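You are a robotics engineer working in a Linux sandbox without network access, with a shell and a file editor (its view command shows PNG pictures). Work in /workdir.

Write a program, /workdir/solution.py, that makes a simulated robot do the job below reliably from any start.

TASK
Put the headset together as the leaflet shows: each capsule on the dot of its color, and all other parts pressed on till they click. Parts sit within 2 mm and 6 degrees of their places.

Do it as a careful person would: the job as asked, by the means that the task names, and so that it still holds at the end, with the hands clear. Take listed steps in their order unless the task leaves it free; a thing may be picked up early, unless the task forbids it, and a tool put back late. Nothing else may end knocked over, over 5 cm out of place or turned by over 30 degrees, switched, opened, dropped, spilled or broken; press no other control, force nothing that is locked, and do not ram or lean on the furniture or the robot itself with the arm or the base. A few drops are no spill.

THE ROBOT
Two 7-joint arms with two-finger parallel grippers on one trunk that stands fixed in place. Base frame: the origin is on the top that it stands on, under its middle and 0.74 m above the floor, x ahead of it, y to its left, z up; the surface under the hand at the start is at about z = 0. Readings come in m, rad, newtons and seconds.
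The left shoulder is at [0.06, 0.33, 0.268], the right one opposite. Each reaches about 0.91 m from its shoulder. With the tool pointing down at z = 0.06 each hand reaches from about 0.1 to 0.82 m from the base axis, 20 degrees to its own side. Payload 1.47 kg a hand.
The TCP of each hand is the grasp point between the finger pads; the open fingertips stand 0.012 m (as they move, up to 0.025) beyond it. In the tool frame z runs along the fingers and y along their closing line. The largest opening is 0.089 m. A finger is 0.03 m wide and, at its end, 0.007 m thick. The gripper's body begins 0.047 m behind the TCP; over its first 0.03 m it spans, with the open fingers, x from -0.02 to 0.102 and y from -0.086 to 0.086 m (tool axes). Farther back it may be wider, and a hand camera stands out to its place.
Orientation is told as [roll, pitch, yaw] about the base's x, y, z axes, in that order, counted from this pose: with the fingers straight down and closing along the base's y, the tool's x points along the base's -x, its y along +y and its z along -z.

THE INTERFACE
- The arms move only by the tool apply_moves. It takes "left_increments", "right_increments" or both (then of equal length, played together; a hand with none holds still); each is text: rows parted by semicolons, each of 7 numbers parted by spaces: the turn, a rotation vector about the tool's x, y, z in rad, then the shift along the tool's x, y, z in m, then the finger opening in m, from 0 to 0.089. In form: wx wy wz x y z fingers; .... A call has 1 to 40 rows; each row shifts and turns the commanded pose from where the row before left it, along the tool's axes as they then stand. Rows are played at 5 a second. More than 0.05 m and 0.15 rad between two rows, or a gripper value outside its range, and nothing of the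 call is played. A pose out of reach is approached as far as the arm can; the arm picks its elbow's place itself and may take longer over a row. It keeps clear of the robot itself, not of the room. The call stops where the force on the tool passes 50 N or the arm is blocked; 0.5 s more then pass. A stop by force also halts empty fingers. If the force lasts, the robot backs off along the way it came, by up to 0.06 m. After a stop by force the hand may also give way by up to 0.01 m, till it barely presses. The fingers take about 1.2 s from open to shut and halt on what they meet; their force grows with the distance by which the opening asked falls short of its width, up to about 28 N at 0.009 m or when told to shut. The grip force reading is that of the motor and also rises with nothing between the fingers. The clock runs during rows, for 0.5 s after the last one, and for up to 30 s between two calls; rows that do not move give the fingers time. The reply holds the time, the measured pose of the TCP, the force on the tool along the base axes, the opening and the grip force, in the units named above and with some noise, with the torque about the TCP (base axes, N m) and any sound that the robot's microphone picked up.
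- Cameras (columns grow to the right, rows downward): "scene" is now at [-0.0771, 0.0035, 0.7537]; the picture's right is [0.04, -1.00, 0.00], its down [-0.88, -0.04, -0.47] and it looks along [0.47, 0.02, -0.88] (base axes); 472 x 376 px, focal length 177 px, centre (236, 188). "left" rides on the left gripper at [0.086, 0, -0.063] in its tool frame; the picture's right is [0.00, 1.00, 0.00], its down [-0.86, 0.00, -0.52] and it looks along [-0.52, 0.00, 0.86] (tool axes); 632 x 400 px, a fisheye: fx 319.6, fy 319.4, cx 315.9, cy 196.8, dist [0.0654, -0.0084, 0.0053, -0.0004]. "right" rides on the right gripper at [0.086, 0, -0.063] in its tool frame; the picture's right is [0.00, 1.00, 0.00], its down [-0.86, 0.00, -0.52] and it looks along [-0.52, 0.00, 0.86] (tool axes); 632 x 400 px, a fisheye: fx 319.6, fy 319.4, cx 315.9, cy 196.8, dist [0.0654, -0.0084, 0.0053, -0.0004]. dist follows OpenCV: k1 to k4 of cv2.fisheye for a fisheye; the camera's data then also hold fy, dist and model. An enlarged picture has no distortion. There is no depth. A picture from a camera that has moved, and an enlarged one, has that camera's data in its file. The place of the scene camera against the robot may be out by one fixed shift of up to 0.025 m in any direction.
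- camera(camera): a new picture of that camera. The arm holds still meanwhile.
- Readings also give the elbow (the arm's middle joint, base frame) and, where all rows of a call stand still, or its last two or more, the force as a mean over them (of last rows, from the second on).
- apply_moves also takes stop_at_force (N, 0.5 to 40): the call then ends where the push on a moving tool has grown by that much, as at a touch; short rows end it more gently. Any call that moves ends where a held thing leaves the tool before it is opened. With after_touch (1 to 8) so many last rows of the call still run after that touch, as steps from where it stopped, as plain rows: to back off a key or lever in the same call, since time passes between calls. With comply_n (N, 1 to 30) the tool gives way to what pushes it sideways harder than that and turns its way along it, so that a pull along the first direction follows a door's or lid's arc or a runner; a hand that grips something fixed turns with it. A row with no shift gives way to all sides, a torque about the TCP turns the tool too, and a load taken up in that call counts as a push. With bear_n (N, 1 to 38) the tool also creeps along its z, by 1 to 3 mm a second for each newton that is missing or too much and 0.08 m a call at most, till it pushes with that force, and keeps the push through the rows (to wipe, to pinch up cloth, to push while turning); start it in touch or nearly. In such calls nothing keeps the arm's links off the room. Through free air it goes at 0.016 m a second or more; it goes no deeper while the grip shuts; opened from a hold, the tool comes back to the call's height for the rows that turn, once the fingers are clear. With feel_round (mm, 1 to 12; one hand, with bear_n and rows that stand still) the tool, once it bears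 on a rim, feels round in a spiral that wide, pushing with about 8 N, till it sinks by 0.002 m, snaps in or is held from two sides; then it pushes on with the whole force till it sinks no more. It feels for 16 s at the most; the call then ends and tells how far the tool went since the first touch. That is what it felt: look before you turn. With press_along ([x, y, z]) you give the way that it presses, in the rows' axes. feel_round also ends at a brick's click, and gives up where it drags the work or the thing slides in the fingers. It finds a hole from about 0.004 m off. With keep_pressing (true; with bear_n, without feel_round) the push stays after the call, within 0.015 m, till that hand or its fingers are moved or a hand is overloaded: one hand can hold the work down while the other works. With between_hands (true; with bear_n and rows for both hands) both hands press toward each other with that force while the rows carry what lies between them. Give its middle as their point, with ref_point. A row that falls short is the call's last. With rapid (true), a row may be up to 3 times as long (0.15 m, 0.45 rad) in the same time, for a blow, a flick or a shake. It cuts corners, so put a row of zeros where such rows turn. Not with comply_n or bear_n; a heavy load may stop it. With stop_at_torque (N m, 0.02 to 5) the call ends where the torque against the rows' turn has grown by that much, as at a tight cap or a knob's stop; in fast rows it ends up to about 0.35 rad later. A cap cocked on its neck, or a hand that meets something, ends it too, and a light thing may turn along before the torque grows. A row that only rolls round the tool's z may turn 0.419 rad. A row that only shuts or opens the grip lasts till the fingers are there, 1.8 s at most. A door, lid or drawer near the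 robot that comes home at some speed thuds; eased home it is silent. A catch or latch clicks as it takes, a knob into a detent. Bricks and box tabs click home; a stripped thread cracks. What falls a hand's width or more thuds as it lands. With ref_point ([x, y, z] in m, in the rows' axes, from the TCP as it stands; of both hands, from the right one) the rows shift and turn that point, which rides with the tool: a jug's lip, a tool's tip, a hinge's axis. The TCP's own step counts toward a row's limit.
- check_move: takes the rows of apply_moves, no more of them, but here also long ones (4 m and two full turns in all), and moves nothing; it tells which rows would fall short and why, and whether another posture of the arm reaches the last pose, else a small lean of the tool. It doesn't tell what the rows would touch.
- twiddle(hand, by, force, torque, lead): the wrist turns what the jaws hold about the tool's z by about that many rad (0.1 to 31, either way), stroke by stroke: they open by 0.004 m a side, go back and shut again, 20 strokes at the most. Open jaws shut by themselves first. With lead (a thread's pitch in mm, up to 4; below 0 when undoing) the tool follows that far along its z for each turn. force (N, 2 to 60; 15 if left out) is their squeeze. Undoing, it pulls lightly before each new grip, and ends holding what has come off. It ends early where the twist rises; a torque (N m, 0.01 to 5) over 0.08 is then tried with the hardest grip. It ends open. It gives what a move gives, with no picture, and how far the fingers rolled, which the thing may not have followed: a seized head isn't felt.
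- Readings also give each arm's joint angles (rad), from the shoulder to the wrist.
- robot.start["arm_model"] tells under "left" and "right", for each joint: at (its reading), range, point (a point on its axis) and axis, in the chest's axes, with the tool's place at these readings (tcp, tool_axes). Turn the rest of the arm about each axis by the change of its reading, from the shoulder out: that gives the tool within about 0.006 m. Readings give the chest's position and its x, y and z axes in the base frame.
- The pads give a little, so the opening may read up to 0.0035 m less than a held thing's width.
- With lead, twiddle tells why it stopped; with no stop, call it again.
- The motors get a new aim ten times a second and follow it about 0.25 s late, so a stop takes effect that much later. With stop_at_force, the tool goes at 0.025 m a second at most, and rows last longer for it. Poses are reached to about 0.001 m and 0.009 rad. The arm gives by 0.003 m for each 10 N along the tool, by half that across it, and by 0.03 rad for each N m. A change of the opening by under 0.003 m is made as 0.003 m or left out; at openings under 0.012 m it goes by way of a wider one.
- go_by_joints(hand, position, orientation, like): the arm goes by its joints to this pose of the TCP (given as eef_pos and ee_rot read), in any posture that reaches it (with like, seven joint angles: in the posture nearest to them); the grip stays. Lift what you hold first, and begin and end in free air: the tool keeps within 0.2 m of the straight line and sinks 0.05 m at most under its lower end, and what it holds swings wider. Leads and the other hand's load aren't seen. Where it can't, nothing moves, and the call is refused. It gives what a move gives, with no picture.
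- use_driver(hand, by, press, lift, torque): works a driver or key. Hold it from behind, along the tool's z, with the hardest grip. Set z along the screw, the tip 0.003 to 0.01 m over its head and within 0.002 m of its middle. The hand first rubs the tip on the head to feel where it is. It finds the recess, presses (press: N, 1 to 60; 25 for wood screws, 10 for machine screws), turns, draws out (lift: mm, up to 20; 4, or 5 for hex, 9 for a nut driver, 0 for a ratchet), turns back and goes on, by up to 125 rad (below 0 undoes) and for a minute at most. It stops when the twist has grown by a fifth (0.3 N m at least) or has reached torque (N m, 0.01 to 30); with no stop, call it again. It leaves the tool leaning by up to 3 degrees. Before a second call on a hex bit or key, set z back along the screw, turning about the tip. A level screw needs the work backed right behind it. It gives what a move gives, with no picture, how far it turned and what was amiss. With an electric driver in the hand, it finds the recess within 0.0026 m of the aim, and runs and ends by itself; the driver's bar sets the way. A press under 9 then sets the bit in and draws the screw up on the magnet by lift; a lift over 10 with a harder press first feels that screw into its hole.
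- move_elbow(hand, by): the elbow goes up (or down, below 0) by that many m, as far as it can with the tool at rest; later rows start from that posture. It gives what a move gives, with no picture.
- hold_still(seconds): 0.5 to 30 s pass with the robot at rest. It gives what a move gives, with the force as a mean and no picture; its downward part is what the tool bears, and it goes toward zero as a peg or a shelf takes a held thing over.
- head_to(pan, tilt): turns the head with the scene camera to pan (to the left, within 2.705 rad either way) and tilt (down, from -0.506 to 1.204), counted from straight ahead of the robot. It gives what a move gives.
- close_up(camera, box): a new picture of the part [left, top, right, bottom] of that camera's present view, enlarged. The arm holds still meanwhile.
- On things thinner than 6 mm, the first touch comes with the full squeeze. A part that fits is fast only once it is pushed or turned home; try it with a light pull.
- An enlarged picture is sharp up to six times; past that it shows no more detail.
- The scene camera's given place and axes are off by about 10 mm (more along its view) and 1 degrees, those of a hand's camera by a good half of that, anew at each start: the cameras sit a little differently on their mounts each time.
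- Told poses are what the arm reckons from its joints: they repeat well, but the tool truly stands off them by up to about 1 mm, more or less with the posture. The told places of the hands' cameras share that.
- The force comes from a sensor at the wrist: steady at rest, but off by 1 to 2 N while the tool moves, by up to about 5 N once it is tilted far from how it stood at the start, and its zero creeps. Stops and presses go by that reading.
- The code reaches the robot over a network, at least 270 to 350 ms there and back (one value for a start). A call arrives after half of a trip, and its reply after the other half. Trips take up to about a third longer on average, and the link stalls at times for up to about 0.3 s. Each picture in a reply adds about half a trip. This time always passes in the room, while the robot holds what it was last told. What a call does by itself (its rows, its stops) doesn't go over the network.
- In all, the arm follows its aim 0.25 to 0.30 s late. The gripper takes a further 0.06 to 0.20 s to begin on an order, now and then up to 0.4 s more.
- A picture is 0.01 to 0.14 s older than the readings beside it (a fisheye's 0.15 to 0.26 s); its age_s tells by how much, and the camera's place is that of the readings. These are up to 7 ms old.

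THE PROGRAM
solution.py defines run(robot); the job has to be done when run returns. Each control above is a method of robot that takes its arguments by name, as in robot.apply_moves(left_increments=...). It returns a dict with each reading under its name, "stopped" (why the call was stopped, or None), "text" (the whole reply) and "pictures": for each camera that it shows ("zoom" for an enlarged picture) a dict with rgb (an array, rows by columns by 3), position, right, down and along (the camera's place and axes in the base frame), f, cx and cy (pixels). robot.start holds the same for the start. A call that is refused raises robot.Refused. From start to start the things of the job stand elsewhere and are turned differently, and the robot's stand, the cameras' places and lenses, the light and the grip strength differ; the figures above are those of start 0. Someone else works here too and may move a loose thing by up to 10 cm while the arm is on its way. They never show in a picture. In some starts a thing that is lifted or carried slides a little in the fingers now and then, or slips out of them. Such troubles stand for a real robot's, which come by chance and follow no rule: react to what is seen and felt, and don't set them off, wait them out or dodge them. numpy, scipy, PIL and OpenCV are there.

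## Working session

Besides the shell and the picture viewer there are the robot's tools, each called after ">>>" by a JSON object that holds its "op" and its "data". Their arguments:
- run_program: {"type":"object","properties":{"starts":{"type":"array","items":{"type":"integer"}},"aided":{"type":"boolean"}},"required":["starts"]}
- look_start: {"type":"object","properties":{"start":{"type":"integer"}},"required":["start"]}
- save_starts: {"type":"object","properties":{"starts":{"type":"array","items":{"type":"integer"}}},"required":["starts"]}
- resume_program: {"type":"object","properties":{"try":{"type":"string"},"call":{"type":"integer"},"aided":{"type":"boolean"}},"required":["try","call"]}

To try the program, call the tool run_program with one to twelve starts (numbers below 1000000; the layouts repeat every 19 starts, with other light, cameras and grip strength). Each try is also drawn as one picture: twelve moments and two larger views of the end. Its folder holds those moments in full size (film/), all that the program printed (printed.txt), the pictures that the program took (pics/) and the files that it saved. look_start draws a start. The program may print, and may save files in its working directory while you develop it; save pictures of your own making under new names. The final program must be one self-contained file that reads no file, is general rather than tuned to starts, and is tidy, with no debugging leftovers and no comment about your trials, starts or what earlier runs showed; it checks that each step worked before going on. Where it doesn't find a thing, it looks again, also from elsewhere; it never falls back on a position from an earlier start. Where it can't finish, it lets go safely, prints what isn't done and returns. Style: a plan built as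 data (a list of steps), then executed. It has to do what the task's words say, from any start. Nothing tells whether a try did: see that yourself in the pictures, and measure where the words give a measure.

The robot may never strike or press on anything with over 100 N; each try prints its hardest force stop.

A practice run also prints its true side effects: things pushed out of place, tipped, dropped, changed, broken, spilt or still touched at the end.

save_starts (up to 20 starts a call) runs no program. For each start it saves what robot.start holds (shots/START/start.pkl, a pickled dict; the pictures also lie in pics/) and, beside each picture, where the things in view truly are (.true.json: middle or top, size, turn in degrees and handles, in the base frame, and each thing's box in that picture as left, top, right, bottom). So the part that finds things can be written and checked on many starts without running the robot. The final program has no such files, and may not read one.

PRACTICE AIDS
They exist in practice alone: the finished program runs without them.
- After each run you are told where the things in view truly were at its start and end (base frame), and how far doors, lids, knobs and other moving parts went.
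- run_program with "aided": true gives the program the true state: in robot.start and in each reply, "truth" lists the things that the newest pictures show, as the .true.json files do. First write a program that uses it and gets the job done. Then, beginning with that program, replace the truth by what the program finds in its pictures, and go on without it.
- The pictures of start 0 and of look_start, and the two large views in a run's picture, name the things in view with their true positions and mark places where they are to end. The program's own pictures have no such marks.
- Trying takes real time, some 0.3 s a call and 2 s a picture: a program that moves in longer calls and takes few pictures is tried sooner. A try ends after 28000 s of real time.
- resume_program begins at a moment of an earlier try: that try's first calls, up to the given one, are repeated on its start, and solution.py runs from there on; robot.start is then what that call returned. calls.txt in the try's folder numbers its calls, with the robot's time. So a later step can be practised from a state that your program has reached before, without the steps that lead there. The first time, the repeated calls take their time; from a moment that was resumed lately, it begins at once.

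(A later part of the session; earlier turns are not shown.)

```bash
cd /workdir; cat src/s1_geom.py src/s2_fit.py
```

```text
import contextlib
import copy
import functools
import itertools
import math
from collections import namedtuple

import cv2
import numpy as np
from scipy.optimize import least_squares
from scipy.spatial.transform import Rotation

# ----------------------------------------------------------------------------
# Geometry (millimetres and radians throughout)
# ----------------------------------------------------------------------------

UP = np.array([0.0, 0.0, 1.0])


def unit(v):
    return v / (np.linalg.norm(v, axis=-1, keepdims=True) + 1e-12)


def wrap(angle):
    return (angle + np.pi) % (2 * np.pi) - np.pi


def turn(rotvec):
    return Rotation.from_rotvec(rotvec).as_matrix()


def radial(angles):
    return np.stack([np.cos(angles), np.sin(angles), np.zeros_like(angles)], -1)


def thinned(rows, most):
    """At most so many of the rows, evenly picked from the first to the last."""
    return rows[np.linspace(0, len(rows) - 1, min(most, len(rows))).round().astype(int)]


def circle(radius, height, count=16):
    return radial(np.arange(count) * 2 * np.pi / count) * radius + UP * height


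def rectangle(x, y, half_x, half_y):
    return [(x - half_x, y - half_y), (x + half_x, y - half_y),
            (x + half_x, y + half_y), (x - half_x, y + half_y)]


def rounded(half_width, bottom, top, radius):
    """The outline of a rectangle whose two lower corners are rounded."""
    arc = radial(np.radians([0, 45, 90]))[:, :2] * radius
    corner = [half_width - radius, -bottom - radius] + arc
    return np.vstack([corner * [-1, -1], corner[::-1] * [1, -1],
                      [(half_width, top), (-half_width, top)]])


def strip(line, half_width):
    """The outline of a band of even width along a polyline."""
    line = np.array(line, float)
    side = unit(np.gradient(line, axis=0))[:, ::-1] * [-half_width, half_width]
    return np.vstack([line - side, (line + side)[::-1]])


def in_polygon(polygon, x, y):
    inside = np.zeros(len(x), bool)
    for (x0, y0), (x1, y1) in zip(polygon, np.roll(polygon, -1, 0)):
        if y0 != y1:
            inside ^= ((y0 > y) != (y1 > y)) & (x < x0 + (y - y0) * (x1 - x0) / (y1 - y0))
    return inside


def segment_gap(points, a, b):
    """How far the points are from the stretch between a and b."""
    share = np.clip((points - a) @ (b - a) / ((b - a) @ (b - a) + 1e-9), 0, 1)
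    return np.linalg.norm(points - a - np.multiply.outer(share, b - a), axis=-1)


def post_gap(points, posts):
    """How far each point is from the nearest upright post (x, y, radius, top)."""
    gap = np.full(points.shape[:-1], np.inf)
    x, y, z = np.moveaxis(points, -1, 0)
    for post_x, post_y, radius, top in posts:
        gap = np.minimum(gap, np.maximum(np.hypot(x - post_x, y - post_y) - radius, z - top))
    return gap


class Pose:
    """A rigid placement: calling it maps points from its own axes outward."""

    def __init__(self, p=(0, 0, 0), R=None):
        self.p = np.array(p, float)
        self.R = np.eye(3) if R is None else R

    @staticmethod
    def level(p, yaw=0.0):
        return Pose(p, turn(UP * yaw))

    @staticmethod
    def leaning(p, yaw, lean):
        return Pose(p, turn(UP * yaw) @ turn([0, lean, 0]))

    def __call__(self, points):
        return np.asarray(points, float) @ self.R.T + self.p

    def __mul__(self, other):
        return Pose(self(other.p), self.R @ other.R)

    def inverse(self):
        return Pose(-self.p @ self.R, self.R.T)

    def shifted(self, by):
        return Pose(self.p + by, self.R)

    def at_height(self, z):
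        return Pose([*self.p[:2], z], self.R)

    def nudged(self, step, axes=None):
        """Shifted by step[:3] and turned in place by step[3:], both given in `axes`."""
        axes = np.eye(3) if axes is None else axes
        return Pose(self.p + axes @ step[:3], turn(axes @ step[3:]) @ self.R)

    @property
    def yaw(self):
        return math.atan2(self.R[1, 0] - self.R[0, 1], self.R[0, 0] + self.R[1, 1])

    @property
    def tilt(self):
        return math.acos(np.clip(self.R[2, 2], -1, 1))

    @property
    def angle(self):
        return Rotation.from_matrix(self.R).magnitude()


class Shape:
    """Solids, and sample points on the edges that they show in a picture.

    A row of `edges` holds: point, tangent, the normals of the two faces that
    meet there, and whether it is a crease (or else shows only as an outline).
    The matrix `squash` deforms all that shows of it.
    """

    def __init__(self):
        self.edges, self.solids, self.squash = np.zeros((0, 13)), [], np.eye(3)

    def _add(self, points, tangent, normal_a, normal_b, crease):
        columns = [np.broadcast_to(unit(np.asarray(v, float)), points.shape)
                   for v in (tangent, normal_a, normal_b)]
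        flag = np.full((len(points), 1), float(crease))
        self.edges = np.vstack([self.edges, np.hstack([points, *columns, flag])])
        return self

    def line(self, a, b, normal_a=UP, normal_b=UP, crease=True, gap=1.5):
        a, b = np.array(a, float), np.array(b, float)
        count = max(1, round(np.linalg.norm(b - a) / gap))
        share = (np.arange(count)[:, None] + 0.5) / count
        return self._add(a + share * (b - a), b - a, normal_a, normal_b, crease)

    def ring(self, r, z, at=(0, 0), count=72, face_a=(0, 1), face_b=(0, 1), crease=True):
        out = radial((np.arange(count) + 0.5) * 2 * np.pi / count)
        return self._add(out * r + [*at, z], np.cross(UP, out), out * face_a[0] + UP * face_a[1],
                         out * face_b[0] + UP * face_b[1], crease)

    def lathe(self, profile, at=(0, 0), smooth=(), count=72):
        """A turned solid from its counter-clockwise (radius, height) profile."""
        profile = np.array(profile, float)
        run = np.roll(profile, -1, 0) - profile
        face = unit(run[:, ::-1] * [1, -1])
        angles = np.arange(count) * 2 * np.pi / count
        for i, (r, z) in enumerate(profile):
            if r > 0:
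                self.ring(r, z, at, count, face[i - 1], face[i], i not in smooth)
            if abs(run[i, 1]) > 2 and r + run[i, 0] > 0:
                levels = max(2, round(abs(run[i, 1]) / 1.5))
                facets = [radial(angles + s * np.pi / count) * face[i, 0] + UP * face[i, 1]
                          for s in (-1, 1)]
                for share in (np.arange(levels) + 0.5) / levels:
                    side_r, side_z = profile[i] + share * run[i]
                    self._add(radial(angles) * side_r + [*at, side_z],
                              radial(angles) * run[i, 0] + UP * run[i, 1], *facets, False)
        self.solids.append((profile, np.array(at, float), None))
        return self

    def prism(self, outline, bottom, top, gap=1.5, bevel=0.0, crease=True):
        """An upright solid from its counter-clockwise outline, bevelled at the top and bottom."""
        corners = np.c_[outline, np.zeros(len(outline))]
        face = unit(np.cross(np.roll(corners, -1, 0) - corners, UP))
        before = np.roll(face, 1, 0)
        bend = (face * before).sum(1)
        inset = bevel * (face + before) / (1 + bend[:, None])
        for height, way in ((top, UP), (bottom, -UP)):
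            rims = [(corners + UP * height - way * bevel, face, face * bool(bevel) + way)]
            rims += [(corners - inset + UP * height, face + way, face * 0 + way)] * bool(bevel)
            for rim, *normals in rims:
                for edge in zip(rim, np.roll(rim, -1, 0), *normals):
                    self.line(*edge, crease, gap)
        for corner, *normals, cosine in zip(corners, before, face, bend):
            self.line(corner + UP * (bottom + bevel), corner + UP * (top - bevel), *normals,
                      crease and cosine < 0.6, gap)
        self.solids.append(((corners - inset / 2)[:, :2], None, (bottom + bevel / 2, top - bevel / 2)))
        return self

    def join(self, other, at=(0, 0, 0), edges=True):
        """Takes in another shape, shifted; without its edges it only hides things."""
        at = np.array(at, float)
        if edges:
            self.edges = np.vstack([self.edges, other.edges + np.r_[at, np.zeros(10)]])
        for polygon, axis, span in other.solids:
            if span is None:
                self.solids.append((polygon + [0, at[2]], axis + at[:2], None))
            else:
                self.solids.append((polygon + at[:2], None, np.add(span, at[2])))
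        return self

    def contains(self, points):
        inside = np.zeros(points.shape[:-1], bool)
        x, y, z = np.moveaxis(points, -1, 0)
        for polygon, axis, span in self.solids:
            if span is None:
                a, b, near = np.hypot(x - axis[0], y - axis[1]) + 1e-6, z, True
            else:
                a, b, near = x, y, (z > span[0]) & (z < span[1])
            low, high = polygon.min(0), polygon.max(0)
            near = near & (a > low[0]) & (a < high[0]) & (b > low[1]) & (b < high[1])
            if near.any():
                inside[near] |= in_polygon(polygon, a[near], b[near])
        return inside

    def hides(self, points, eye, steps):
        """Whether it lies so many steps from each point on its line to the eye."""
        rays = points[:, None] + unit(eye - points)[:, None] * steps[..., None]
        return self.contains(rays).any(1)

    def around(self, centre, radius):
        """The part near `centre`, which becomes its origin."""
        shape = Shape().join(self, -np.array(centre, float))
        shape.edges, shape.squash = shape.edges[np.hypot(*shape.edges[:, :2].T) < radius], self.squash
        return shape

    def seen_from(self, eye, most=2000):
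        """The points and tangents of the edges that show from `eye`."""
        e, eye = self.edges, np.linalg.solve(self.squash, eye)
        sight = eye - e[:, :3]
        front_a, front_b = (sight * e[:, 6:9]).sum(1) > 0, (sight * e[:, 9:12]).sum(1) > 0
        e = thinned(e[(front_a ^ front_b) | (front_a & (e[:, 12] > 0))], most)
        lifted = e[:, :3] + 0.15 * unit(e[:, 6:9] + e[:, 9:12])
        e = e[~self.hides(lifted, eye, np.r_[0, np.geomspace(0.4, 60, 28)])]
        return e[:, :3] @ self.squash, e[:, 3:6] @ self.squash
# ----------------------------------------------------------------------------
# Pictures, and fitting a shape's edges to them
# ----------------------------------------------------------------------------

def told_place(picture):
    axes = np.column_stack([picture["right"], picture["down"], picture["along"]])
    return Pose(np.array(picture["position"]) * 1000, Rotation.from_matrix(axes).as_matrix())


def straightened(picture, f=230, size=(800, 520)):
    """A fisheye picture as a pinhole camera would have taken it."""
    def matrix(focal, cx, cy):
        return np.array([[focal, 0, cx], [0, focal, cy], [0, 0, 1.0]])
    cx, cy = size[0] / 2, size[1] / 2
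    maps = cv2.fisheye.initUndistortRectifyMap(
        matrix(picture["f"], picture["cx"], picture["cy"]), np.array(picture["dist"]),
        np.eye(3), matrix(f, cx, cy), size, cv2.CV_32FC1)
    rgb = cv2.remap(picture["rgb"], *maps, cv2.INTER_LINEAR)
    return dict(picture, rgb=rgb, f=f, cx=cx, cy=cy)


def doubled(directions):
    """Unit directions at twice their angle, so that opposite ones come out alike."""
    x, y = directions.T.astype(np.float32)
    return np.c_[x * x - y * y, 2 * x * y]


def sample(image, pixels):
    return cv2.remap(image, pixels.astype(np.float32), None, cv2.INTER_CUBIC,
                     borderMode=cv2.BORDER_REPLICATE)


def in_sight(eye, spots, gap, height):
    """Whether the lines from spots on the table to the eye stay clear of solids so high."""
    shares = np.linspace(0, min(1, height / eye[2]), 4 if height < 50 else 10)
    return np.all([gap(spots + share * (eye - spots)) > 3 for share in shares], axis=0)


class View:
    """An undistorted picture, the camera's place, and the placed shapes that block its sight.

    What is fitted to it also has to fit its `companions`, which show the same from elsewhere.
    """

    def __init__(self, picture, place, blockers=()):
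        self.place, self.blockers, self.companions = place, list(blockers), []
        self.shows_table = np.ones(picture["rgb"].shape[:2], np.float32)
        self.f, self.centre = picture["f"], np.array([picture["cx"], picture["cy"]])
        self.image = cv2.GaussianBlur(picture["rgb"].astype(np.float32), (0, 0), 1.0)
        self.size = np.array(self.image.shape[1::-1])
        gradient = sum(way * cv2.Sobel(self.image, cv2.CV_32F, dx, 1 - dx) / 8
                       for way, dx in ((1, 1), (1j, 0)))
        power = (abs(gradient) ** 2).sum(2)
        level = cv2.GaussianBlur(self.image.mean(2), (0, 0), 3) + 10
        self.grain = math.sqrt(np.percentile(power, 35))
        # The edge direction as a doubled angle, with a length that saturates with contrast.
        field = (gradient ** 2).sum(2) / (power + (0.012 * level) ** 2 + (2 * self.grain) ** 2)
        self._fields = {0: np.dstack([field.real, field.imag]).astype(np.float32)}

    def project(self, points):
        q = (points - self.place.p) @ self.place.R
        return q[..., :2] / np.maximum(q[..., 2:], 1) * self.f + self.centre

    def within(self, pixels, margin=3):
        return ((pixels > margin) & (pixels < self.size - 1 - margin)).all(-1)

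    def scale(self, point):
        """Pixels per millimetre at a point."""
        return self.f / np.linalg.norm(point - self.place.p)

    def field(self, blur):
        level = max(0, round(2 * math.log2(max(blur, 1e-3))))
        if level not in self._fields:
            self._fields[level] = cv2.GaussianBlur(self._fields[0], (0, 0), 2 ** (level / 2))
        return self._fields[level]

    def colour(self, points):
        pixels = np.clip(self.project(points).round().astype(int), 0, self.size - 1)
        return np.median(self.image[pixels[:, 1], pixels[:, 0]], axis=0)

    def on_table(self, pixels):
        """The points of the table's plane that the pixels show."""
        flat = (pixels - self.centre) / self.f
        rays = np.concatenate([flat, np.ones_like(flat[..., :1])], -1) @ self.place.R.T
        return self.place.p + rays * self.place.p[2] / np.maximum(-rays[..., 2:], 1e-3)

    def blank(self, gap, height):
        """Drops the edges wherever the line of sight meets a solid that `gap` tells of.

        Returns the mask of what is left.
        """
        pixels = np.dstack(np.meshgrid(*(np.arange(2, n, 4) for n in self.size)))
        free = in_sight(self.place.p, self.on_table(pixels), gap, height).astype(np.float32)
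        free = cv2.resize(free, tuple(self.size.tolist()))
        self._fields = {0: self._fields[0] * free[..., None]}
        return free

    def shades(self):
        """The picture's colours as shares of the well-lit table's."""
        pixels = self.image[::4, ::4].reshape(-1, 3)
        pale = pixels[pixels.min(1) >= min(0.4, np.max(pixels.min(1) / pixels.max(1))) * pixels.max(1)]
        return self.image / np.median(pale[pale.sum(1) >= np.median(pale.sum(1))], axis=0)

    def sifted(self, things, mask=1):
        """A copy with just the sharp edges within the mask that these things do not account for."""
        rest, free = copy.copy(self), np.ones(self.image.shape[:2], np.float32) * mask
        for thing in things:
            pixels, normals = self.trace(*self.outline(thing.shape, thing.pose, 6000), thing.pose)
            if len(pixels):
                offsets, clear = self.nearest_edges(pixels, normals, 2.5)
                pixels = (pixels + normals * offsets[:, None])[self.within(pixels) & (clear > 0.4)]
            for x, y in pixels.round().astype(int).tolist():
                cv2.circle(free, (x, y), 2, 0, -1)
        rest._fields = {0: (self.field(0) - self.field(8)) * free[..., None]}
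        rest.companions = [view.sifted(things) for view in self.companions]
        return rest

    def unblocked(self, points):
        x, y = np.clip(self.project(points).round().astype(int), 0, self.size - 1).T
        free = self.shows_table[y, x] > 0.9
        for blocker, place in self.blockers:
            local, eye = place.inverse()(points), place.inverse()(self.place.p)
            beyond = np.linalg.norm(local - eye, axis=1) - np.linalg.norm(eye)
            free &= ~blocker.hides(local, eye, np.maximum(beyond[:, None] + np.arange(-90, 90, 2.5), 0))
        return free

    def outline(self, shape, pose, most=2000):
        """The shape's edges that nothing known hides: points and tangents, in its own axes."""
        points, tangents = shape.seen_from(pose.inverse()(self.place.p), most)
        free = self.unblocked(pose(points))
        return points[free], tangents[free]

    def trace(self, points, tangents, pose):
        """Edge points in the picture, with the edges' unit normals."""
        pixels = self.project(pose(points))
        along = unit(self.project(pose(points + 0.1 * tangents)) - pixels)
        return pixels, along[:, ::-1] * [-1, 1]

    def agreement(self, points, tangents, pose, shifts, blur):
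        """How well the picture's edges follow an outline, at each shift of its pose."""
        if len(points) < 12:
            return np.zeros(len(shifts))
        _, normals = self.trace(points, tangents, pose)
        q = ((pose(points) - self.place.p) @ self.place.R).astype(np.float32)
        q = q + (shifts @ self.place.R).astype(np.float32)[:, None]
        pixels = q[..., :2] * (self.f / np.maximum(q[..., 2:], 1)) + self.centre.astype(np.float32)
        field = self.field(blur * self.scale(pose.p))
        values = np.concatenate([cv2.remap(field, pixels[i:i + 30000], None, cv2.INTER_LINEAR)
                                 for i in range(0, len(shifts), 30000)])
        return values.reshape(len(shifts), -1) @ doubled(normals).ravel() / len(points)

    def nearest_edges(self, pixels, normals, reach):
        """How far along each normal the likeliest edge lies, and how clear it is (0 to 1)."""
        offsets = np.arange(-reach - 1, reach + 1.01, 0.5)
        across = pixels[:, None] + normals[:, None] * offsets[:, None]
        profile = sum(sample(self.image, across + t * normals[:, None, ::-1] * [1, -1])
                      for t in (-2, 0, 2)) / 3
        slope = np.linalg.norm(profile[:, 2:] - profile[:, :-2], axis=2)
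        before, at, after = slope[:, :-2], slope[:, 1:-1], slope[:, 2:]
        clear = (sample(self.field(0), across[:, 2:-2]) * doubled(normals)[:, None]).sum(2)
        clear = np.clip(clear, 0, 1) * ((at > before) & (at >= after))
        offsets = offsets[2:-2]
        best = (np.arange(len(pixels)), (clear * np.exp(-2 * (offsets / reach) ** 2)).argmax(1))
        bend = np.minimum((before - 2 * at + after)[best], -1e-6)
        between = np.clip(0.25 * (before - after)[best] / bend, -0.5, 0.5)
        return offsets[best[1]] + between, clear[best]

    def misses(self, shape, pose, axes, reach):
        """For each edge point in view: how the six pose values move it, its miss, its clarity."""
        points, tangents = self.outline(shape, pose)
        pixels, normals = self.trace(points, tangents, pose)
        inside = self.within(pixels)
        if not inside.any():
            return np.zeros((0, 8))
        points, pixels, normals = points[inside], pixels[inside], normals[inside]
        slopes = [((self.project(pose.nudged(1e-4 * e, axes)(points)) - pixels) * normals).sum(1)
                  / 1e-4 for e in np.eye(6)]
        return np.column_stack([*slopes, *self.nearest_edges(pixels, normals, reach)])


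Fit = namedtuple("Fit", "pose quality count")


class Match:
    """Finds the one pose of shapes that are each seen in a view of their own.

    Shifts and turns are counted in `axes`; by `lever` a turn is weighed against a shift.
    """

    def __init__(self, *sights, lever=20.0, axes=np.eye(3)):
        self.sights, self.lever, self.axes = sights, lever, axes

    def scores(self, pose, shifts, blur):
        """The likeliest of the shifts, and how well the pictures agree with each."""
        outlines = [(view, *view.outline(shape, pose, 300)) for view, shape in self.sights]
        for most in (48, 300)[len(shifts) < 600:]:
            scores = sum(view.agreement(thinned(points, most), thinned(tangents, most), pose,
                                        shifts, blur) for view, points, tangents in outlines)
            best = np.argsort(-scores)[:600]
            shifts, scores = shifts[best], scores[best]
        return shifts, scores

    def search(self, pose, spans, step, keep=1):
        """The best poses on a grid of +-spans about `pose` (three shifts, three turns)."""
        pitches = [step] * 3 + [step / self.lever] * 3
        ticks = [np.arange(-round(span / pitch), round(span / pitch) + 1) * pitch
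                 for span, pitch in zip(spans, pitches)]
        grid = np.array(list(itertools.product(*ticks[:3]))) @ self.axes.T
        found = []
        for rotvec in itertools.product(*ticks[3:]):
            turned = pose.nudged(np.r_[0, 0, 0, rotvec], self.axes)
            shifts, scores = self.scores(turned, grid, 0.55 * step)
            for _ in range(keep):
                best = scores.argmax()
                found.append((scores[best], turned.shifted(shifts[best])))
                scores[np.linalg.norm(shifts - shifts[best], axis=1) < 2.5 * step] = -1
        return [pose for _, pose in sorted(found, key=lambda item: -item[0])[:keep]]

    def refine(self, pose, freedom, reaches=(8, 5, 3, 2.5)):
        """Draws the pose onto the pictures' edges; `freedom` says how far each of the six may go.

        The quality is the share of the edges in view that the pictures bear out.
        """
        freedom = np.maximum(freedom, 1e-6)
        total = np.zeros(6)
        for reach in reaches:
            rows = np.vstack([view.misses(shape, pose, self.axes, reach)
                              for view, shape in self.sights])
            if len(rows) < 12:
                return Fit(pose, 0.0, 0)
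            slopes, offsets, clear = rows[:, :6], rows[:, 6], rows[:, 7]
            step = np.zeros(6)
            for _ in range(6):
                weight = clear / (1 + ((offsets - slopes @ step) / (0.35 * reach)) ** 2) ** 2 / 4
                step = np.linalg.solve(
                    slopes.T @ (slopes * weight[:, None]) + np.diag(freedom ** -2),
                    slopes.T @ (weight * offsets) - total / freedom ** 2)
            pose, total = pose.nudged(step, self.axes), total + step
        miss = (offsets - slopes @ step) / (0.4 + 0.5 * len(self.sights))
        return Fit(pose, float(np.mean(clear * np.exp(-0.5 * miss ** 2))), len(rows))

    def locate(self, guess, spans, freedom, step=2.0, tries=3):
        """Searches about a guess, from coarse to fine, and returns the best fit."""
        fits = []
        loose = np.array(spans) > 0
        for pose in self.search(guess, spans, step, tries):
            fine = step
            while fine * max(view.scale(pose.p) for view, _ in self.sights) > 5:
                fine /= 2
                pose, = self.search(pose, loose * np.repeat([3 * fine, 2 * fine / self.lever], 3), fine)
            fits.append(self.refine(pose, freedom))
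        return max(fits, key=lambda fit: fit.quality * min(fit.count, 200))
```

```bash
cd /workdir; cat src/s3_parts.py src/s4_hand.py
```

```text
# ----------------------------------------------------------------------------
# The headset. The frame's origin lies between its cups, y runs toward the band;
# a loose part's origin is the middle of its underside (for the boom, of its block).
# ----------------------------------------------------------------------------

CUPS = [(-50, 0), (50, 0)]
PEG = (-84, -27.1)
PIN = (52, -73.7)
BOOM_ARM = [(-0.3, -6), (1.1, -22.45), (6.3, -38.5), (16.5, -53.25), (32.45, -65.9), (46, -71.3)]

CAPSULE_SHAPE = (Shape().lathe([(0, 0), (14, 0), (14, 15.9), (13, 16.9), (0, 16.9)])
                 .ring(10.5, 17.05).ring(4.1, 17.05, count=36))
GRILLE_SHAPE = Shape().lathe([(0, 13.6), (20.1, 13.6), (20.1, 0.9), (21, 0), (23.5, 0), (23.5, 15.1),
                              (22, 16.6), (0, 16.6)])
CUSHION_SHAPE = Shape().lathe(
    [(25.1, 0), (26, 0), (27.55, 0.95), (27.95, 4.2), (28.7, 8.8), (28.15, 12.5), (27.15, 15.05),
     (25.2, 16.6), (22, 17), (19, 16.6), (16.55, 15.35), (16, 13.4), (16.15, 8.3), (25.1, 8.3)],
    smooth=range(1, 12))
FOAM_SHAPE = Shape().lathe([(0, 0), (9.5, 0), (10.45, 13.75), (9.55, 17.5), (8.45, 20.55),
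                            (6.85, 22.3), (4.5, 23.4), (0, 23.4)], smooth=range(2, 7))
BOOM_SHAPE = (Shape().prism(rectangle(0, 0, 8, 8), 0, 12.9, 0.9, 0.6, crease=False)
              .prism(strip(BOOM_ARM, 2.9), 0, 8.8)
              .lathe([(0, 0), (8.5, 0), (8.5, 8.9), (7.5, 9.9), (4.45, 9.9), (4.45, 22.85),
                      (3.45, 23.85), (0, 23.85)], PIN, count=36))


def on_band(first, last, count, radius=73.6):
    """Points along the band between two angles (degrees)."""
    return radial(np.radians(np.linspace(first, last, count)))[:, :2] * radius + [0, 87.7]


def frame_shape():
    shape = Shape().prism(strip(on_band(6.5, 173.5, 15), 2.5), 0.3, 17.9, 2.5, 0.4, crease=False)
    shape.prism(strip(on_band(54, 126, 7, 68.2), 3), 0.5, 18.1, 2.5)
    shape.prism([(-72.35, -4.9), (-89.55, -19.95), (-92.35, -23.55), (-93, -28.55), (-90.9, -33.1),
                 (-86.7, -35.8), (-81.45, -35.8), (-58.85, -20.9)], 0.6, 2, 1.1)
    shape.prism(rectangle(*PEG, 3.8, 2.4), 1, 9.4, 0.7, 0.5)
    for cup in CUPS:
        shape.lathe([(0, 0.4), (25.45, 0.4), (25.45, 8.3), (20, 8.9), (20, 12.7), (18.8, 13.9),
                     (15.45, 13.9), (14.45, 12.9), (14.45, 5.1), (0, 5.1)], cup)
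        shape.ring(11, 5.15, cup)
        shape.prism(rectangle(cup[0], 29.7, 7.8, 9.7), -0.5, 8.2, bevel=0.9, crease=False)
    return shape


def posts_along(line, count, radius, top):
    line = np.array(line, float)
    at = np.linspace(0, len(line) - 1, count)
    xs, ys = (np.interp(at, np.arange(len(line)), values) for values in line.T)
    return [(x, y, radius, top) for x, y in zip(xs, ys)]


# Where to grip a thing: the middle of the pads (x, y, height of the fingertips), the hand's
# yaws, the thing's width there, and the opening to ask for.
Hold = namedtuple("Hold", "at yaws width squeeze")
# How a part goes on: the height of its underside when it is home, how far above that it may come
# to rest unpressed, the height from which it is lowered straight, from where the fingertips press
# it, with which forces in turn, the opening at which a soft part is round enough to go on, and
# the point between the pads about which it droops.
Mounting = namedtuple("Mounting", "home play lead press forces ease pivot", defaults=(None, (0, 0, 0)))
# `patch` lies where the thing has its colour; `posts` fill the room that it takes up.
# `lever` is about half its length, or 0 if it is round.
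# A part is mounted in its first hold; the others serve to shift it.
Kind = namedtuple("Kind", "name shape colour patch posts lever holds mounting")

ACROSS = np.array([-np.pi / 2, np.pi / 2])
FIRM = (24, 32, 38)


def round_holds(height, width, squeeze):
    return [Hold((0, 0, tips), [0], width, squeeze) for tips in (height, 2)]


def capsule(colour):
    return Kind(f"{colour} capsule", CAPSULE_SHAPE, colour, circle(12.2, 16.9), [(0, 0, 14, 17)], 0,
                round_holds(10, 28, 16), Mounting(5.1, 4, 12, Hold((0, 0, 21), [0], 20, 20), ()))


BLUE_CAPSULE, RED_CAPSULE = capsule("blue"), capsule("red")
GRILLE = Kind("grille", GRILLE_SHAPE, "grey", circle(19, 16.6), [(0, 0, 23.5, 16.6)], 0,
              round_holds(6, 47, 35), Mounting(9.0, 3.3, 9, Hold((0, 0, 21), [0], 20, 20), FIRM))
CUSHION = Kind("cushion", CUSHION_SHAPE, "black", circle(22, 17), [(0, 0, 28.7, 17)], 0,
               round_holds(5, 57.4, 49),
               Mounting(19.0, 3.3, 10, Hold((0, 0, 21), [0], 36, 36), FIRM, ease=53.5))
FOAM = Kind("foam", FOAM_SHAPE, "orange", circle(3, 15), [(0, 0, 10.5, 23.4)], 0,
            round_holds(4, 20.9, 16),
            Mounting(12.8, 6, 17, Hold((0, 0, 28), [0], 0, 0), (9, 16, 24), ease=19.5))
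BOOM = Kind("boom", BOOM_SHAPE, None, None,
            [(0, 0, 9.5, 12.4), (*PIN, 8.5, 10), (*PIN, 4.5, 24), *posts_along(BOOM_ARM, 16, 3.3, 8.7)], 45,
            [Hold((0, -17, 2), ACROSS, 15.8, 0), Hold((0, 0, 2), ACROSS, 15.8, 0),
             Hold((*PIN, 2), np.radians([-42, -22, -2, 138, 158, 178]), 17, 0)],
            Mounting(2.8, 3.6, 10, Hold((0, -8, 17), ACROSS, 0, 0), FIRM, pivot=(0, -4.5, 7.8)))
BAND_HOLDS = [Hold((*on_band(angle, angle, 1, radius)[0], 3), np.radians(angle) + ACROSS, width, 0)
              for angle, radius, width in ((90, 70.3, 12.5), (28, 72.8, 7), (152, 72.8, 7))]
FRAME = Kind("frame", frame_shape(), None, None,
             [(*PEG, 4.5, 10), (*PEG, 9, 3), (-73, -17, 11, 3),
              *posts_along(on_band(-45, 225, 19), 48, 4, 18), *posts_along(on_band(54, 126, 7, 68), 12, 4, 18),
              *((x, y, radius, 14) for x, _ in CUPS for y, radius in ((0, 25.5), (30, 12)))],
             80, [BAND_HOLDS[0], *BAND_HOLDS], None)


def passes_for(colour, shades):
    """Whether shades, given as shares of the table's colour, could go by this name."""
    red, green, blue = np.moveaxis(shades, -1, 0)
    yellowness = (green - blue) / np.maximum(red - blue, 0.01)
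    return {"blue": red < 0.8 * blue,
            "red": (blue < 0.78 * red) & (yellowness < 0.28),
            "orange": (blue < 0.35 * red) & (abs(yellowness - 0.4) < 0.11),
            "black": shades.max(-1) < 0.48,
            "grey": (green > 0.55) & (shades.min(-1) > 0.73 * shades.max(-1))}[colour]


def footprint_gap(posts, others):
    """The gap on the table between two sets of posts."""
    apart = np.linalg.norm(posts[:, None, :2] - others[:, :2], axis=2)
    return (apart - posts[:, None, 2] - others[:, 2]).min(initial=1000)


def askew(pose):
    return pose.tilt > 0.1 or pose.p[2] > 3


class Thing:
    """A thing on the table. While it is not `found`, its pose is where it was last.

    One that has `fallen` may lie any way up, and on other things.
    """

    def __init__(self, kind, pose):
        self.kind, self.shape, self.own_posts = kind, kind.shape, np.array(kind.posts, float)
        self.pose, self.found, self.fallen, self.mistaken = pose, False, False, []
        self.clicked, self.doubted, self.presses = False, False, 0
        self.middle = Pose(np.mean([extreme(kind.shape.edges[:, :3], 0) for extreme in (np.min, np.max)], 0))
        self.spins = [Pose.level((0, 0, 0), yaw)
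                      for yaw in ([0] if kind.lever else np.arange(24) * np.pi / 12)]

    def lose(self, near):
        self.pose, self.found, self.fallen = Pose(near.p * [1, 1, 0]), False, True
        self.doubted, self.presses = False, 0

    def lowest(self, pose):
        return pose(self.shape.edges[:, :3])[:, 2].min()

    def posts(self, pose=None):
        pose, (_, _, radius, top) = pose or self.pose, self.own_posts.T
        middles = pose(self.own_posts[:, [0, 1, 3]] * [1, 1, 0.5])
        rise = top / 2 * abs(math.cos(pose.tilt)) + radius * math.sin(pose.tilt)
        return np.c_[middles[:, :2], radius, middles[:, 2] + rise]

    def rim(self):
        """Points round its underside, in its own axes."""
        return np.vstack([circle(radius, 0, 6) + [x, y, 0] for x, y, radius, _ in self.own_posts])

    def squeezed(self, grip, opening):
        """A copy whose shape is as flat as the fingers make it, if it is soft."""
        flat, across = copy.copy(self), grip.place.R[:, 1]
        if self.kind.mounting and self.kind.mounting.ease:
            flat.shape = copy.copy(self.shape)
            flat.shape.squash = np.eye(3) - np.outer(across, across) * max(0, 0.975 - opening / grip.hold.width)
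        return flat

    def match(self, view, at=(0, 0, 0), radius=250):
        shape = self.shape.around(at, radius)
        return Match(*((each, shape) for each in (view, *view.companions)),
                     lever=min(self.kind.lever, radius) or 20)

    def measure(self, view, guess, reach, at=(0, 0), radius=250):
        """Fits it, or its part round `at`, within `reach` of a guess and on the guess's level."""
        centre, turns = Pose([*at[:2], 0]), (self.kind.lever > 0 or guess.tilt > 1) and radius > 40
        fit = self.match(view, centre.p, radius).locate(
            guess * centre, [reach, reach, 0, 0, 0, turns * reach / 80], [3, 3, 0, 0, 0, turns * 0.04],
            step=min(2, reach / 2), tries=1 + 2 * (reach > 5))
        return fit._replace(pose=fit.pose * centre.inverse())

    def measure_freely(self, view, guess, reach):
        """Fits it within `reach` of a guess, at whatever height and tilt."""
        match, turns = self.match(view, self.middle.p), np.array([1, 1, self.kind.lever > 0])
        match.axes = guess.R
        fit = match.locate(guess * self.middle, [reach] * 3 + [*turns * reach / 60],
                           [10] * 3 + [*turns * 0.2], tries=1)
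        return fit._replace(pose=fit.pose * self.middle.inverse())

    def guess_fallen(self, view, near, spans, step):
        """How it may lie near a point: leaning on something, on its side or upside down."""
        match, lever = self.match(view, self.middle.p), self.kind.lever
        if lever:
            tilts = [(0, 0, 0), *(radial(np.arange(4) * np.pi / 2) * 13 / lever), (0, np.pi, 0)]
        else:
            tilts = [(0, tilt, 0) for tilt in (0, 0.2, 0.4, 0.6, 0.8, 1.57, 2.4, 2.65, 2.9, np.pi)]
        for tilt in tilts:
            lying = Pose(R=turn(tilt)) * self.middle.inverse()
            start = Pose([*near[:2], spans[2] - self.lowest(lying)], lying.R)
            match.lever = lever or 0.1 + (4 + 0.4 * self.own_posts[0, 2]) * math.sin(tilt[1])
            for pose in match.search(start, [*spans, 0, 0, np.pi], step + lever / 20, keep=2):
                yield pose * self.middle.inverse()

    def at_rest(self, pose, eye):
        """The like pose flat on the table, on one side or another, in the same line of sight."""
        tip = unit(np.cross(UP, pose.R[:, 2])) * (round(pose.tilt / (np.pi / 2)) * np.pi / 2 - pose.tilt)
        pose = (pose * self.middle).nudged(np.r_[0, 0, 0, tip]) * self.middle.inverse()
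        sight = pose(self.middle.p) - eye
        return pose.shifted(-sight * self.lowest(pose) / sight[2])

    def colour_mask(self, view):
        """Where in the picture it could be, going by its colour; grey is too like the table."""
        if self.kind.colour in (None, "grey"):
            return 1
        return cv2.dilate(passes_for(self.kind.colour, view.shades()).astype(np.uint8), np.ones((21, 21)))

    def has_its_colour(self, view, pose):
        table = view.colour(circle(45, 0) + pose.p * [1, 1, 0])
        return not self.kind.colour or passes_for(self.kind.colour, view.colour(pose(self.kind.patch)) / table)


class Frame(Thing):
    """The frame, and the parts that have been put on it in the steps of the plan."""

    def __init__(self, pose):
        super().__init__(FRAME, pose)
        self.seats = {"peg": PEG, "pin": np.add(PEG, PIN)}
        self.parts = {}

    def lose(self, near):
        """It is too wide to tip over."""
        super().lose(near)
        self.fallen = False

    def seat(self, step):
        return Pose([*self.seats[step.seat], step.kind.mounting.home])

    def note(self, step, part):
        """Notes that the step's part is on its seat now, or with None that it is not."""
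        self.parts = {done: on for done, on in {**self.parts, step: part}.items() if on}
        self.shape = Shape().join(FRAME.shape)
        for done, on in self.parts.items():
            self.shape.join(on.shape, self.seat(done).p, edges=on.clicked)
        self.own_posts = np.vstack([FRAME.posts, *(on.posts(self.seat(done))
                                                   for done, on in self.parts.items())])

    def has_its_colour(self, view, pose):
        """Reads the dots in the cups, as long as they are bare."""
        if self.parts:
            return True
        dots = np.array([view.colour(pose(circle(5, 5.1) + [*cup, 0])) for cup in CUPS])
        blueness = (dots[:, 2] - dots[:, 0]) / (dots[:, 2] + dots[:, 0] + 1)
        if np.ptp(blueness) > 0.4:
            self.seats.update({"blue dot": CUPS[blueness.argmax()], "red dot": CUPS[blueness.argmin()]})
        return np.ptp(blueness) > 0.4


# ----------------------------------------------------------------------------
# A hand. Its pose is level when the fingers point down: z up, x away from its camera.
# ----------------------------------------------------------------------------

TOOL_AXES = np.diag([-1.0, 1.0, -1.0])
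WIDEST = 89.0
WIDE_BOX, FINGER_BOX = [126, 0, 506, 380], [156, 80, 476, 400]
WRIST = UP * 270
SIDEWAYS = Pose(R=turn([np.pi / 2, 0, 0]))
# A finger's layers (pad, plate, rib, link): half width, height over the tip, corner radius, depths.
FINGER = [(14.57, 1.14, 2.59, 0, 1.93), (15.85, 0, 3.47, 1.93, 6.96), (7.85, 9.2, 3.36, 6.96, 13.9),
          (12, 41, 1, 7, 17), (12, 50, 1, 17, 23), (12, 55, 1, 23, 29), (12, 59, 1, 29, 70)]


class Setback(Exception):
    """Something did not go as planned."""


def fingertips(opening):
    """How far below the grasp point the fingertips are at this opening."""
    return float(np.interp(opening, [0, 16, 28, 47, 57, 70, 89],
                           [24.4, 25.4, 25.1, 23.3, 21.7, 18.8, 12.3]))


def fingers_shape(opening, margin=0.0):
    """Both fingers, to be placed by SIDEWAYS; only the outline of their ends counts as edges."""
    shape, tip = Shape(), -fingertips(opening)
    for side, (half, bottom, radius, near, far) in itertools.product((-1, 1), FINGER):
        shape.prism(rounded(half + margin, tip + bottom - margin, tip + 75, radius),
                    *sorted(side * (opening / 2 + np.array([near - margin, far + margin]))), 1.0)
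    shape.edges = shape.edges[shape.edges[:, 1] < tip + 28]
    shape.edges[:, 12] = 0
    return shape


def hand_points(opening):
    """Points that fill out the fingers, their links, the gripper's body and the wrist."""
    tip, half = -fingertips(opening), opening / 2
    blocks = [((-16, -8, 0, 8, 16), (half, half + 7), (tip + 1, tip + 10, tip + 36)),
              ((-8, 0, 8), (half + 14,), (tip + 9, tip + 36)),
              ((-16, 16), (half + 35,), (tip + 45,)),
              ((-102, -60, -20, 20), (0, 43, 86), (47, 77)),
              ((-110, -30, 55), (0, 65), (120, 200, 280))]
    points = np.array([p for block in blocks for p in itertools.product(*block)], float)
    return np.vstack([points, points * [1, -1, 1]])


class Hand:
    def __init__(self, robot, side):
        self.robot, self.side, self.reply = robot, side, robot.start
        self.asked = self.opening
        self.lens = robot.start["pictures"][side]
        self.first_pose = self.pose
        self.camera = self.pose.inverse() * told_place(self.lens)
        model = robot.start["arm_model"][side]
        self.base = np.array([*model["point"][0][:2], 0]) * 1000
        self.wrist_sense = np.sign(model["axis"][6][2])
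        self.clicks, self.shunned = 0, []
        self.load = self.grip = None

    def reading(self, name):
        return np.array(self.reply[f"{self.side}_{name}"], float)

    @property
    def pose(self):
        return Pose(self.reading("eef_pos") * 1000,
                    Rotation.from_euler("xyz", self.reading("ee_rot")).as_matrix())

    @property
    def opening(self):
        return float(self.reading("width")) * 1000

    def bearing(self, point):
        return math.atan2(point[1] - self.base[1], point[0] - self.base[0])

    def twist(self, pose):
        """How far the wrist is wound; at 0, its middle, the camera faces the arm's base."""
        return wrap(pose.yaw - self.bearing(pose.p) - np.pi)

    def reach(self, pose):
        """How far out from the arm's base the wrist stands."""
        return math.hypot(*(pose(WRIST) - self.base)[:2])

    def slack(self, pose):
        """How far the wrist could still come in before the arm is folded up."""
        reach = self.reach(pose)
        return min(reach - 170, math.hypot(reach - 76, pose(WRIST)[2] - 291) - 134)

    def strain(self, pose):
        """How awkward a pose is for the arm: 0 at its easiest, infinite beyond its range."""
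        reach, twist = self.reach(pose), self.twist(pose)
        if not 174 < reach < 780 or abs(twist) > 2.85:
            return np.inf
        folded = (max(0, 250 - reach) / 45) ** 2 + 8 * (reach < 212)
        return folded + (max(0, reach - 520) / 120) ** 2 + (twist / 2.2) ** 2 + self.misgivings(pose)

    def misgivings(self, pose):
        """Grows with each setback at a pose like this one."""
        return sum(math.exp(-np.sum(((failed(WRIST) - pose(WRIST)) / [60, 60, 200]) ** 2))
                   * (1.5 + 2 * math.exp(-np.sum((failed.R - pose.R) ** 2))) for failed in self.shunned)

    def setback(self, pose, why):
        self.shunned.append(pose)
        return Setback(why)

    def elbow(self, pose):
        """About where the elbow stands, from the lengths of the upper arm and the forearm."""
        wrist = pose(WRIST)
        out, up = self.reach(pose) - 76, wrist[2] - 268
        span = math.hypot(out, up)
        slope = math.atan2(up, out) + math.acos(np.clip((span ** 2 + 298 ** 2 - 351 ** 2)
                                                        / (2 * 298 * span), -1, 1))
        return self.base + 298 * math.cos(slope) * radial(self.bearing(wrist))

    def detour(self, pose):
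        """How far the hand has to go, its turn included."""
        here = self.pose
        return np.linalg.norm(pose.p - here.p) + 150 * abs(self.twist(pose) - self.twist(here))

    def polar(self, bearing, radius, height, twist=0.0, lean=0.0):
        return Pose.leaning(self.base + radius * radial(bearing) + UP * height,
                            bearing + np.pi + twist, lean)

    def arcs(self, start, goal):
        """Lists of poses by which to go: straight, or round the arm's base, far out or close in."""
        ends = np.array([(self.bearing(pose.p), self.twist(pose)) for pose in (start, goal)])
        bends = np.linspace(*ends, 3 + int(np.ptp(ends[:, 0]) / 0.5))[1:-1]
        return [[], *([self.polar(bearing, radius, 0, twist * share) for bearing, twist in bends]
                      for radius in (330, 250, 195) for share in (1, 0))]

    def route(self, goals, stride=40, swivel=0.135):
        """Row poses through the goals, turning the way that keeps the wrist within its range."""
        at, poses = self.pose, []
        joint = self.reading("joint angles")[6] * self.wrist_sense
        wound = joint + wrap(self.twist(at) - joint)
        for goal in goals:
            swing = wrap(self.bearing(goal.p) - self.bearing(at.p))
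            spin = wrap(goal.yaw - at.yaw)
            if abs(wound + spin - swing) > max(np.pi, abs(wound) + 0.2):
                spin = self.twist(goal) - wound + swing
            wound += spin - swing
            lean, new_lean = (Rotation.from_matrix(turn(-UP * pose.yaw) @ pose.R).as_rotvec()
                              for pose in (at, goal))
            count = math.ceil(max(1, np.linalg.norm(goal.p - at.p) / stride,
                                  math.hypot(spin, np.linalg.norm(new_lean - lean)) / swivel))
            for share in np.arange(1, count + 1) / count:
                poses.append(Pose(at.p + share * (goal.p - at.p), turn(UP * (at.yaw + share * spin))
                                  @ turn(lean + share * (new_lean - lean))))
            at = goal
        return poses

    def rows(self, poses, at, opening):
        rows = []
        for pose in poses:
            step = at.inverse() * pose
            numbers = [*TOOL_AXES @ Rotation.from_matrix(step.R).as_rotvec(),
                       *TOOL_AXES @ step.p / 1000, opening / 1000]
            rows.append(" ".join(f"{n:.6f}" for n in numbers))
            at = pose
        return {f"{self.side}_increments": "; ".join(rows)}

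    def can_follow(self, goals):
        poses = self.route(goals, 150, 0.5)
        try:
            reply = self.robot.check_move(**self.rows(poses, self.pose, self.asked))
        except self.robot.Refused:
            return False
        return "every row is in reach" in reply["text"]

    def play(self, poses, **options):
        """Plays the rows, and tells why they were stopped, if they were."""
        at = self.pose
        for i in range(0, len(poses), 40):
            self.reply = self.robot.apply_moves(**self.rows(poses[i:i + 40], at, self.asked), **options)
            self.clicks += any(word in str(self.reply.get("heard")) for word in ("snap", "click"))
            if self.load and "left the tool" in str(self.reply["stopped"]):
                self.lose_load()
            if self.reply["stopped"]:
                return self.reply["stopped"]
            at = poses[i:i + 40][-1]
        return None

    @property
    def load_pose(self):
        return self.pose * self.grip.place.inverse()

    def lose_load(self):
        thing, self.load = self.load, None
        thing.lose(self.load_pose)
        raise Setback(f"the {thing.kind.name} has left the fingers")

    def gets_to(self, goal, stride, rest=2):
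        """Moves straight through free air, and backs off from a touch; tells whether it arrived."""
        for _ in range(4):
            start = self.pose
            stopped = self.play(self.route([goal], stride) + [goal] * rest)
            if np.linalg.norm(self.reading("ft_force")) > 12:
                self.play(self.route([start], 10)[:4])
                return False
            miss = goal.inverse() * self.pose
            if not stopped and np.linalg.norm(miss.p) < 4 and miss.angle < 0.05:
                return True
            if "left the tool" not in str(stopped) and (stopped or np.allclose(self.pose.p, start.p, atol=2)):
                break
        return False

    def move(self, *goals, stride=40):
        for goal in goals:
            last = goal is goals[-1]
            if (last or self.detour(goal) > 4) and not self.gets_to(goal, stride, rest=2 * last):
                raise self.setback(goals[-1], f"the {self.side} hand did not get through")

    def rise(self, by):
        """Goes straight up or, where the arm is folded too far for that, up and outward."""
        height, outward = self.pose.p[2] + by, radial(self.bearing(self.pose.p))
        if not any(self.gets_to(self.pose.shifted((height - self.pose.p[2]) * (UP + slant * outward)), 12)
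                   for slant in (0, 0.5, 1, -0.5)):
            raise Setback(f"the {self.side} hand cannot rise")

    def set_fingers(self, opening):
        self.asked = min(opening, WIDEST)
        for _ in range(3):
            if not self.play([self.pose]):
                return

    def sink(self, height, force, stride=1.5):
        """Goes slowly straight down to a height; tells whether a touch of this force came first."""
        for _ in range(3):
            goal = self.pose.at_height(height)
            stopped = self.play(self.route([goal], stride), stop_at_force=force)
            if "left the tool" not in str(stopped):
                break
        if not stopped and self.pose.p[2] > height + 4:
            raise self.setback(goal, f"the {self.side} hand does not reach down there")
        return bool(stopped)

    def gets_down_to(self, height, force, stride=1.5):
        """Sinks on past a first touch, which may be no more than the sensor's unrest."""
        return any(not self.sink(height, force, stride) or self.pose.p[2] < height + 1.5 for _ in range(2))

    def descend(self, goal):
        """Goes over the goal, and feels its way down to it."""
        self.move(goal.at_height(self.pose.p[2]))
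        if not self.gets_down_to(goal.p[2], 5, stride=4):
            raise self.setback(goal, f"the {self.side} hand has met something")

    def line_up(self, goal):
        """Comes down to the goal and evens out what is left, in the arm's whole millimetres."""
        self.descend(goal.shifted(UP * 4))
        self.move(goal)
        for _ in range(2):
            miss = (goal.p - self.pose.p) * [1, 1, 0]
            if abs(miss).max() > 0.6:
                self.move(self.pose.shifted(np.round(miss) * (abs(miss) > 0.6)))

    def look(self, box=WIDE_BOX):
        zoom = self.robot.close_up(camera=self.side, box=box)["pictures"]["zoom"]
        fingers = fingers_shape(self.opening, 0.8), self.pose * SIDEWAYS
        return View(zoom, self.pose * self.camera, [fingers])

    def calibrate(self):
        """Finds the camera's true place on the hand from the outline of the fingers."""
        for opening in (40, 52, 25):
            self.set_fingers(opening)
            self.set_fingers(opening)
            view = self.look(FINGER_BOX)
            view.place, view.blockers = self.camera, []
            fit = Match((view, fingers_shape(self.opening)), axes=self.camera.R).locate(
                SIDEWAYS, [20, 20, 28, 0, 0, 0], [10, 10, 15, 0.012, 0.012, 0.012], step=1, tries=6)
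            if fit.quality > 0.6:
                self.camera = SIDEWAYS * fit.pose.inverse() * self.camera
                return
            self.move(Pose.level(self.pose.p, self.pose.yaw - 0.2 * np.sign(self.twist(self.pose))))
        raise Setback(f"the {self.side} camera does not show its fingers")
```

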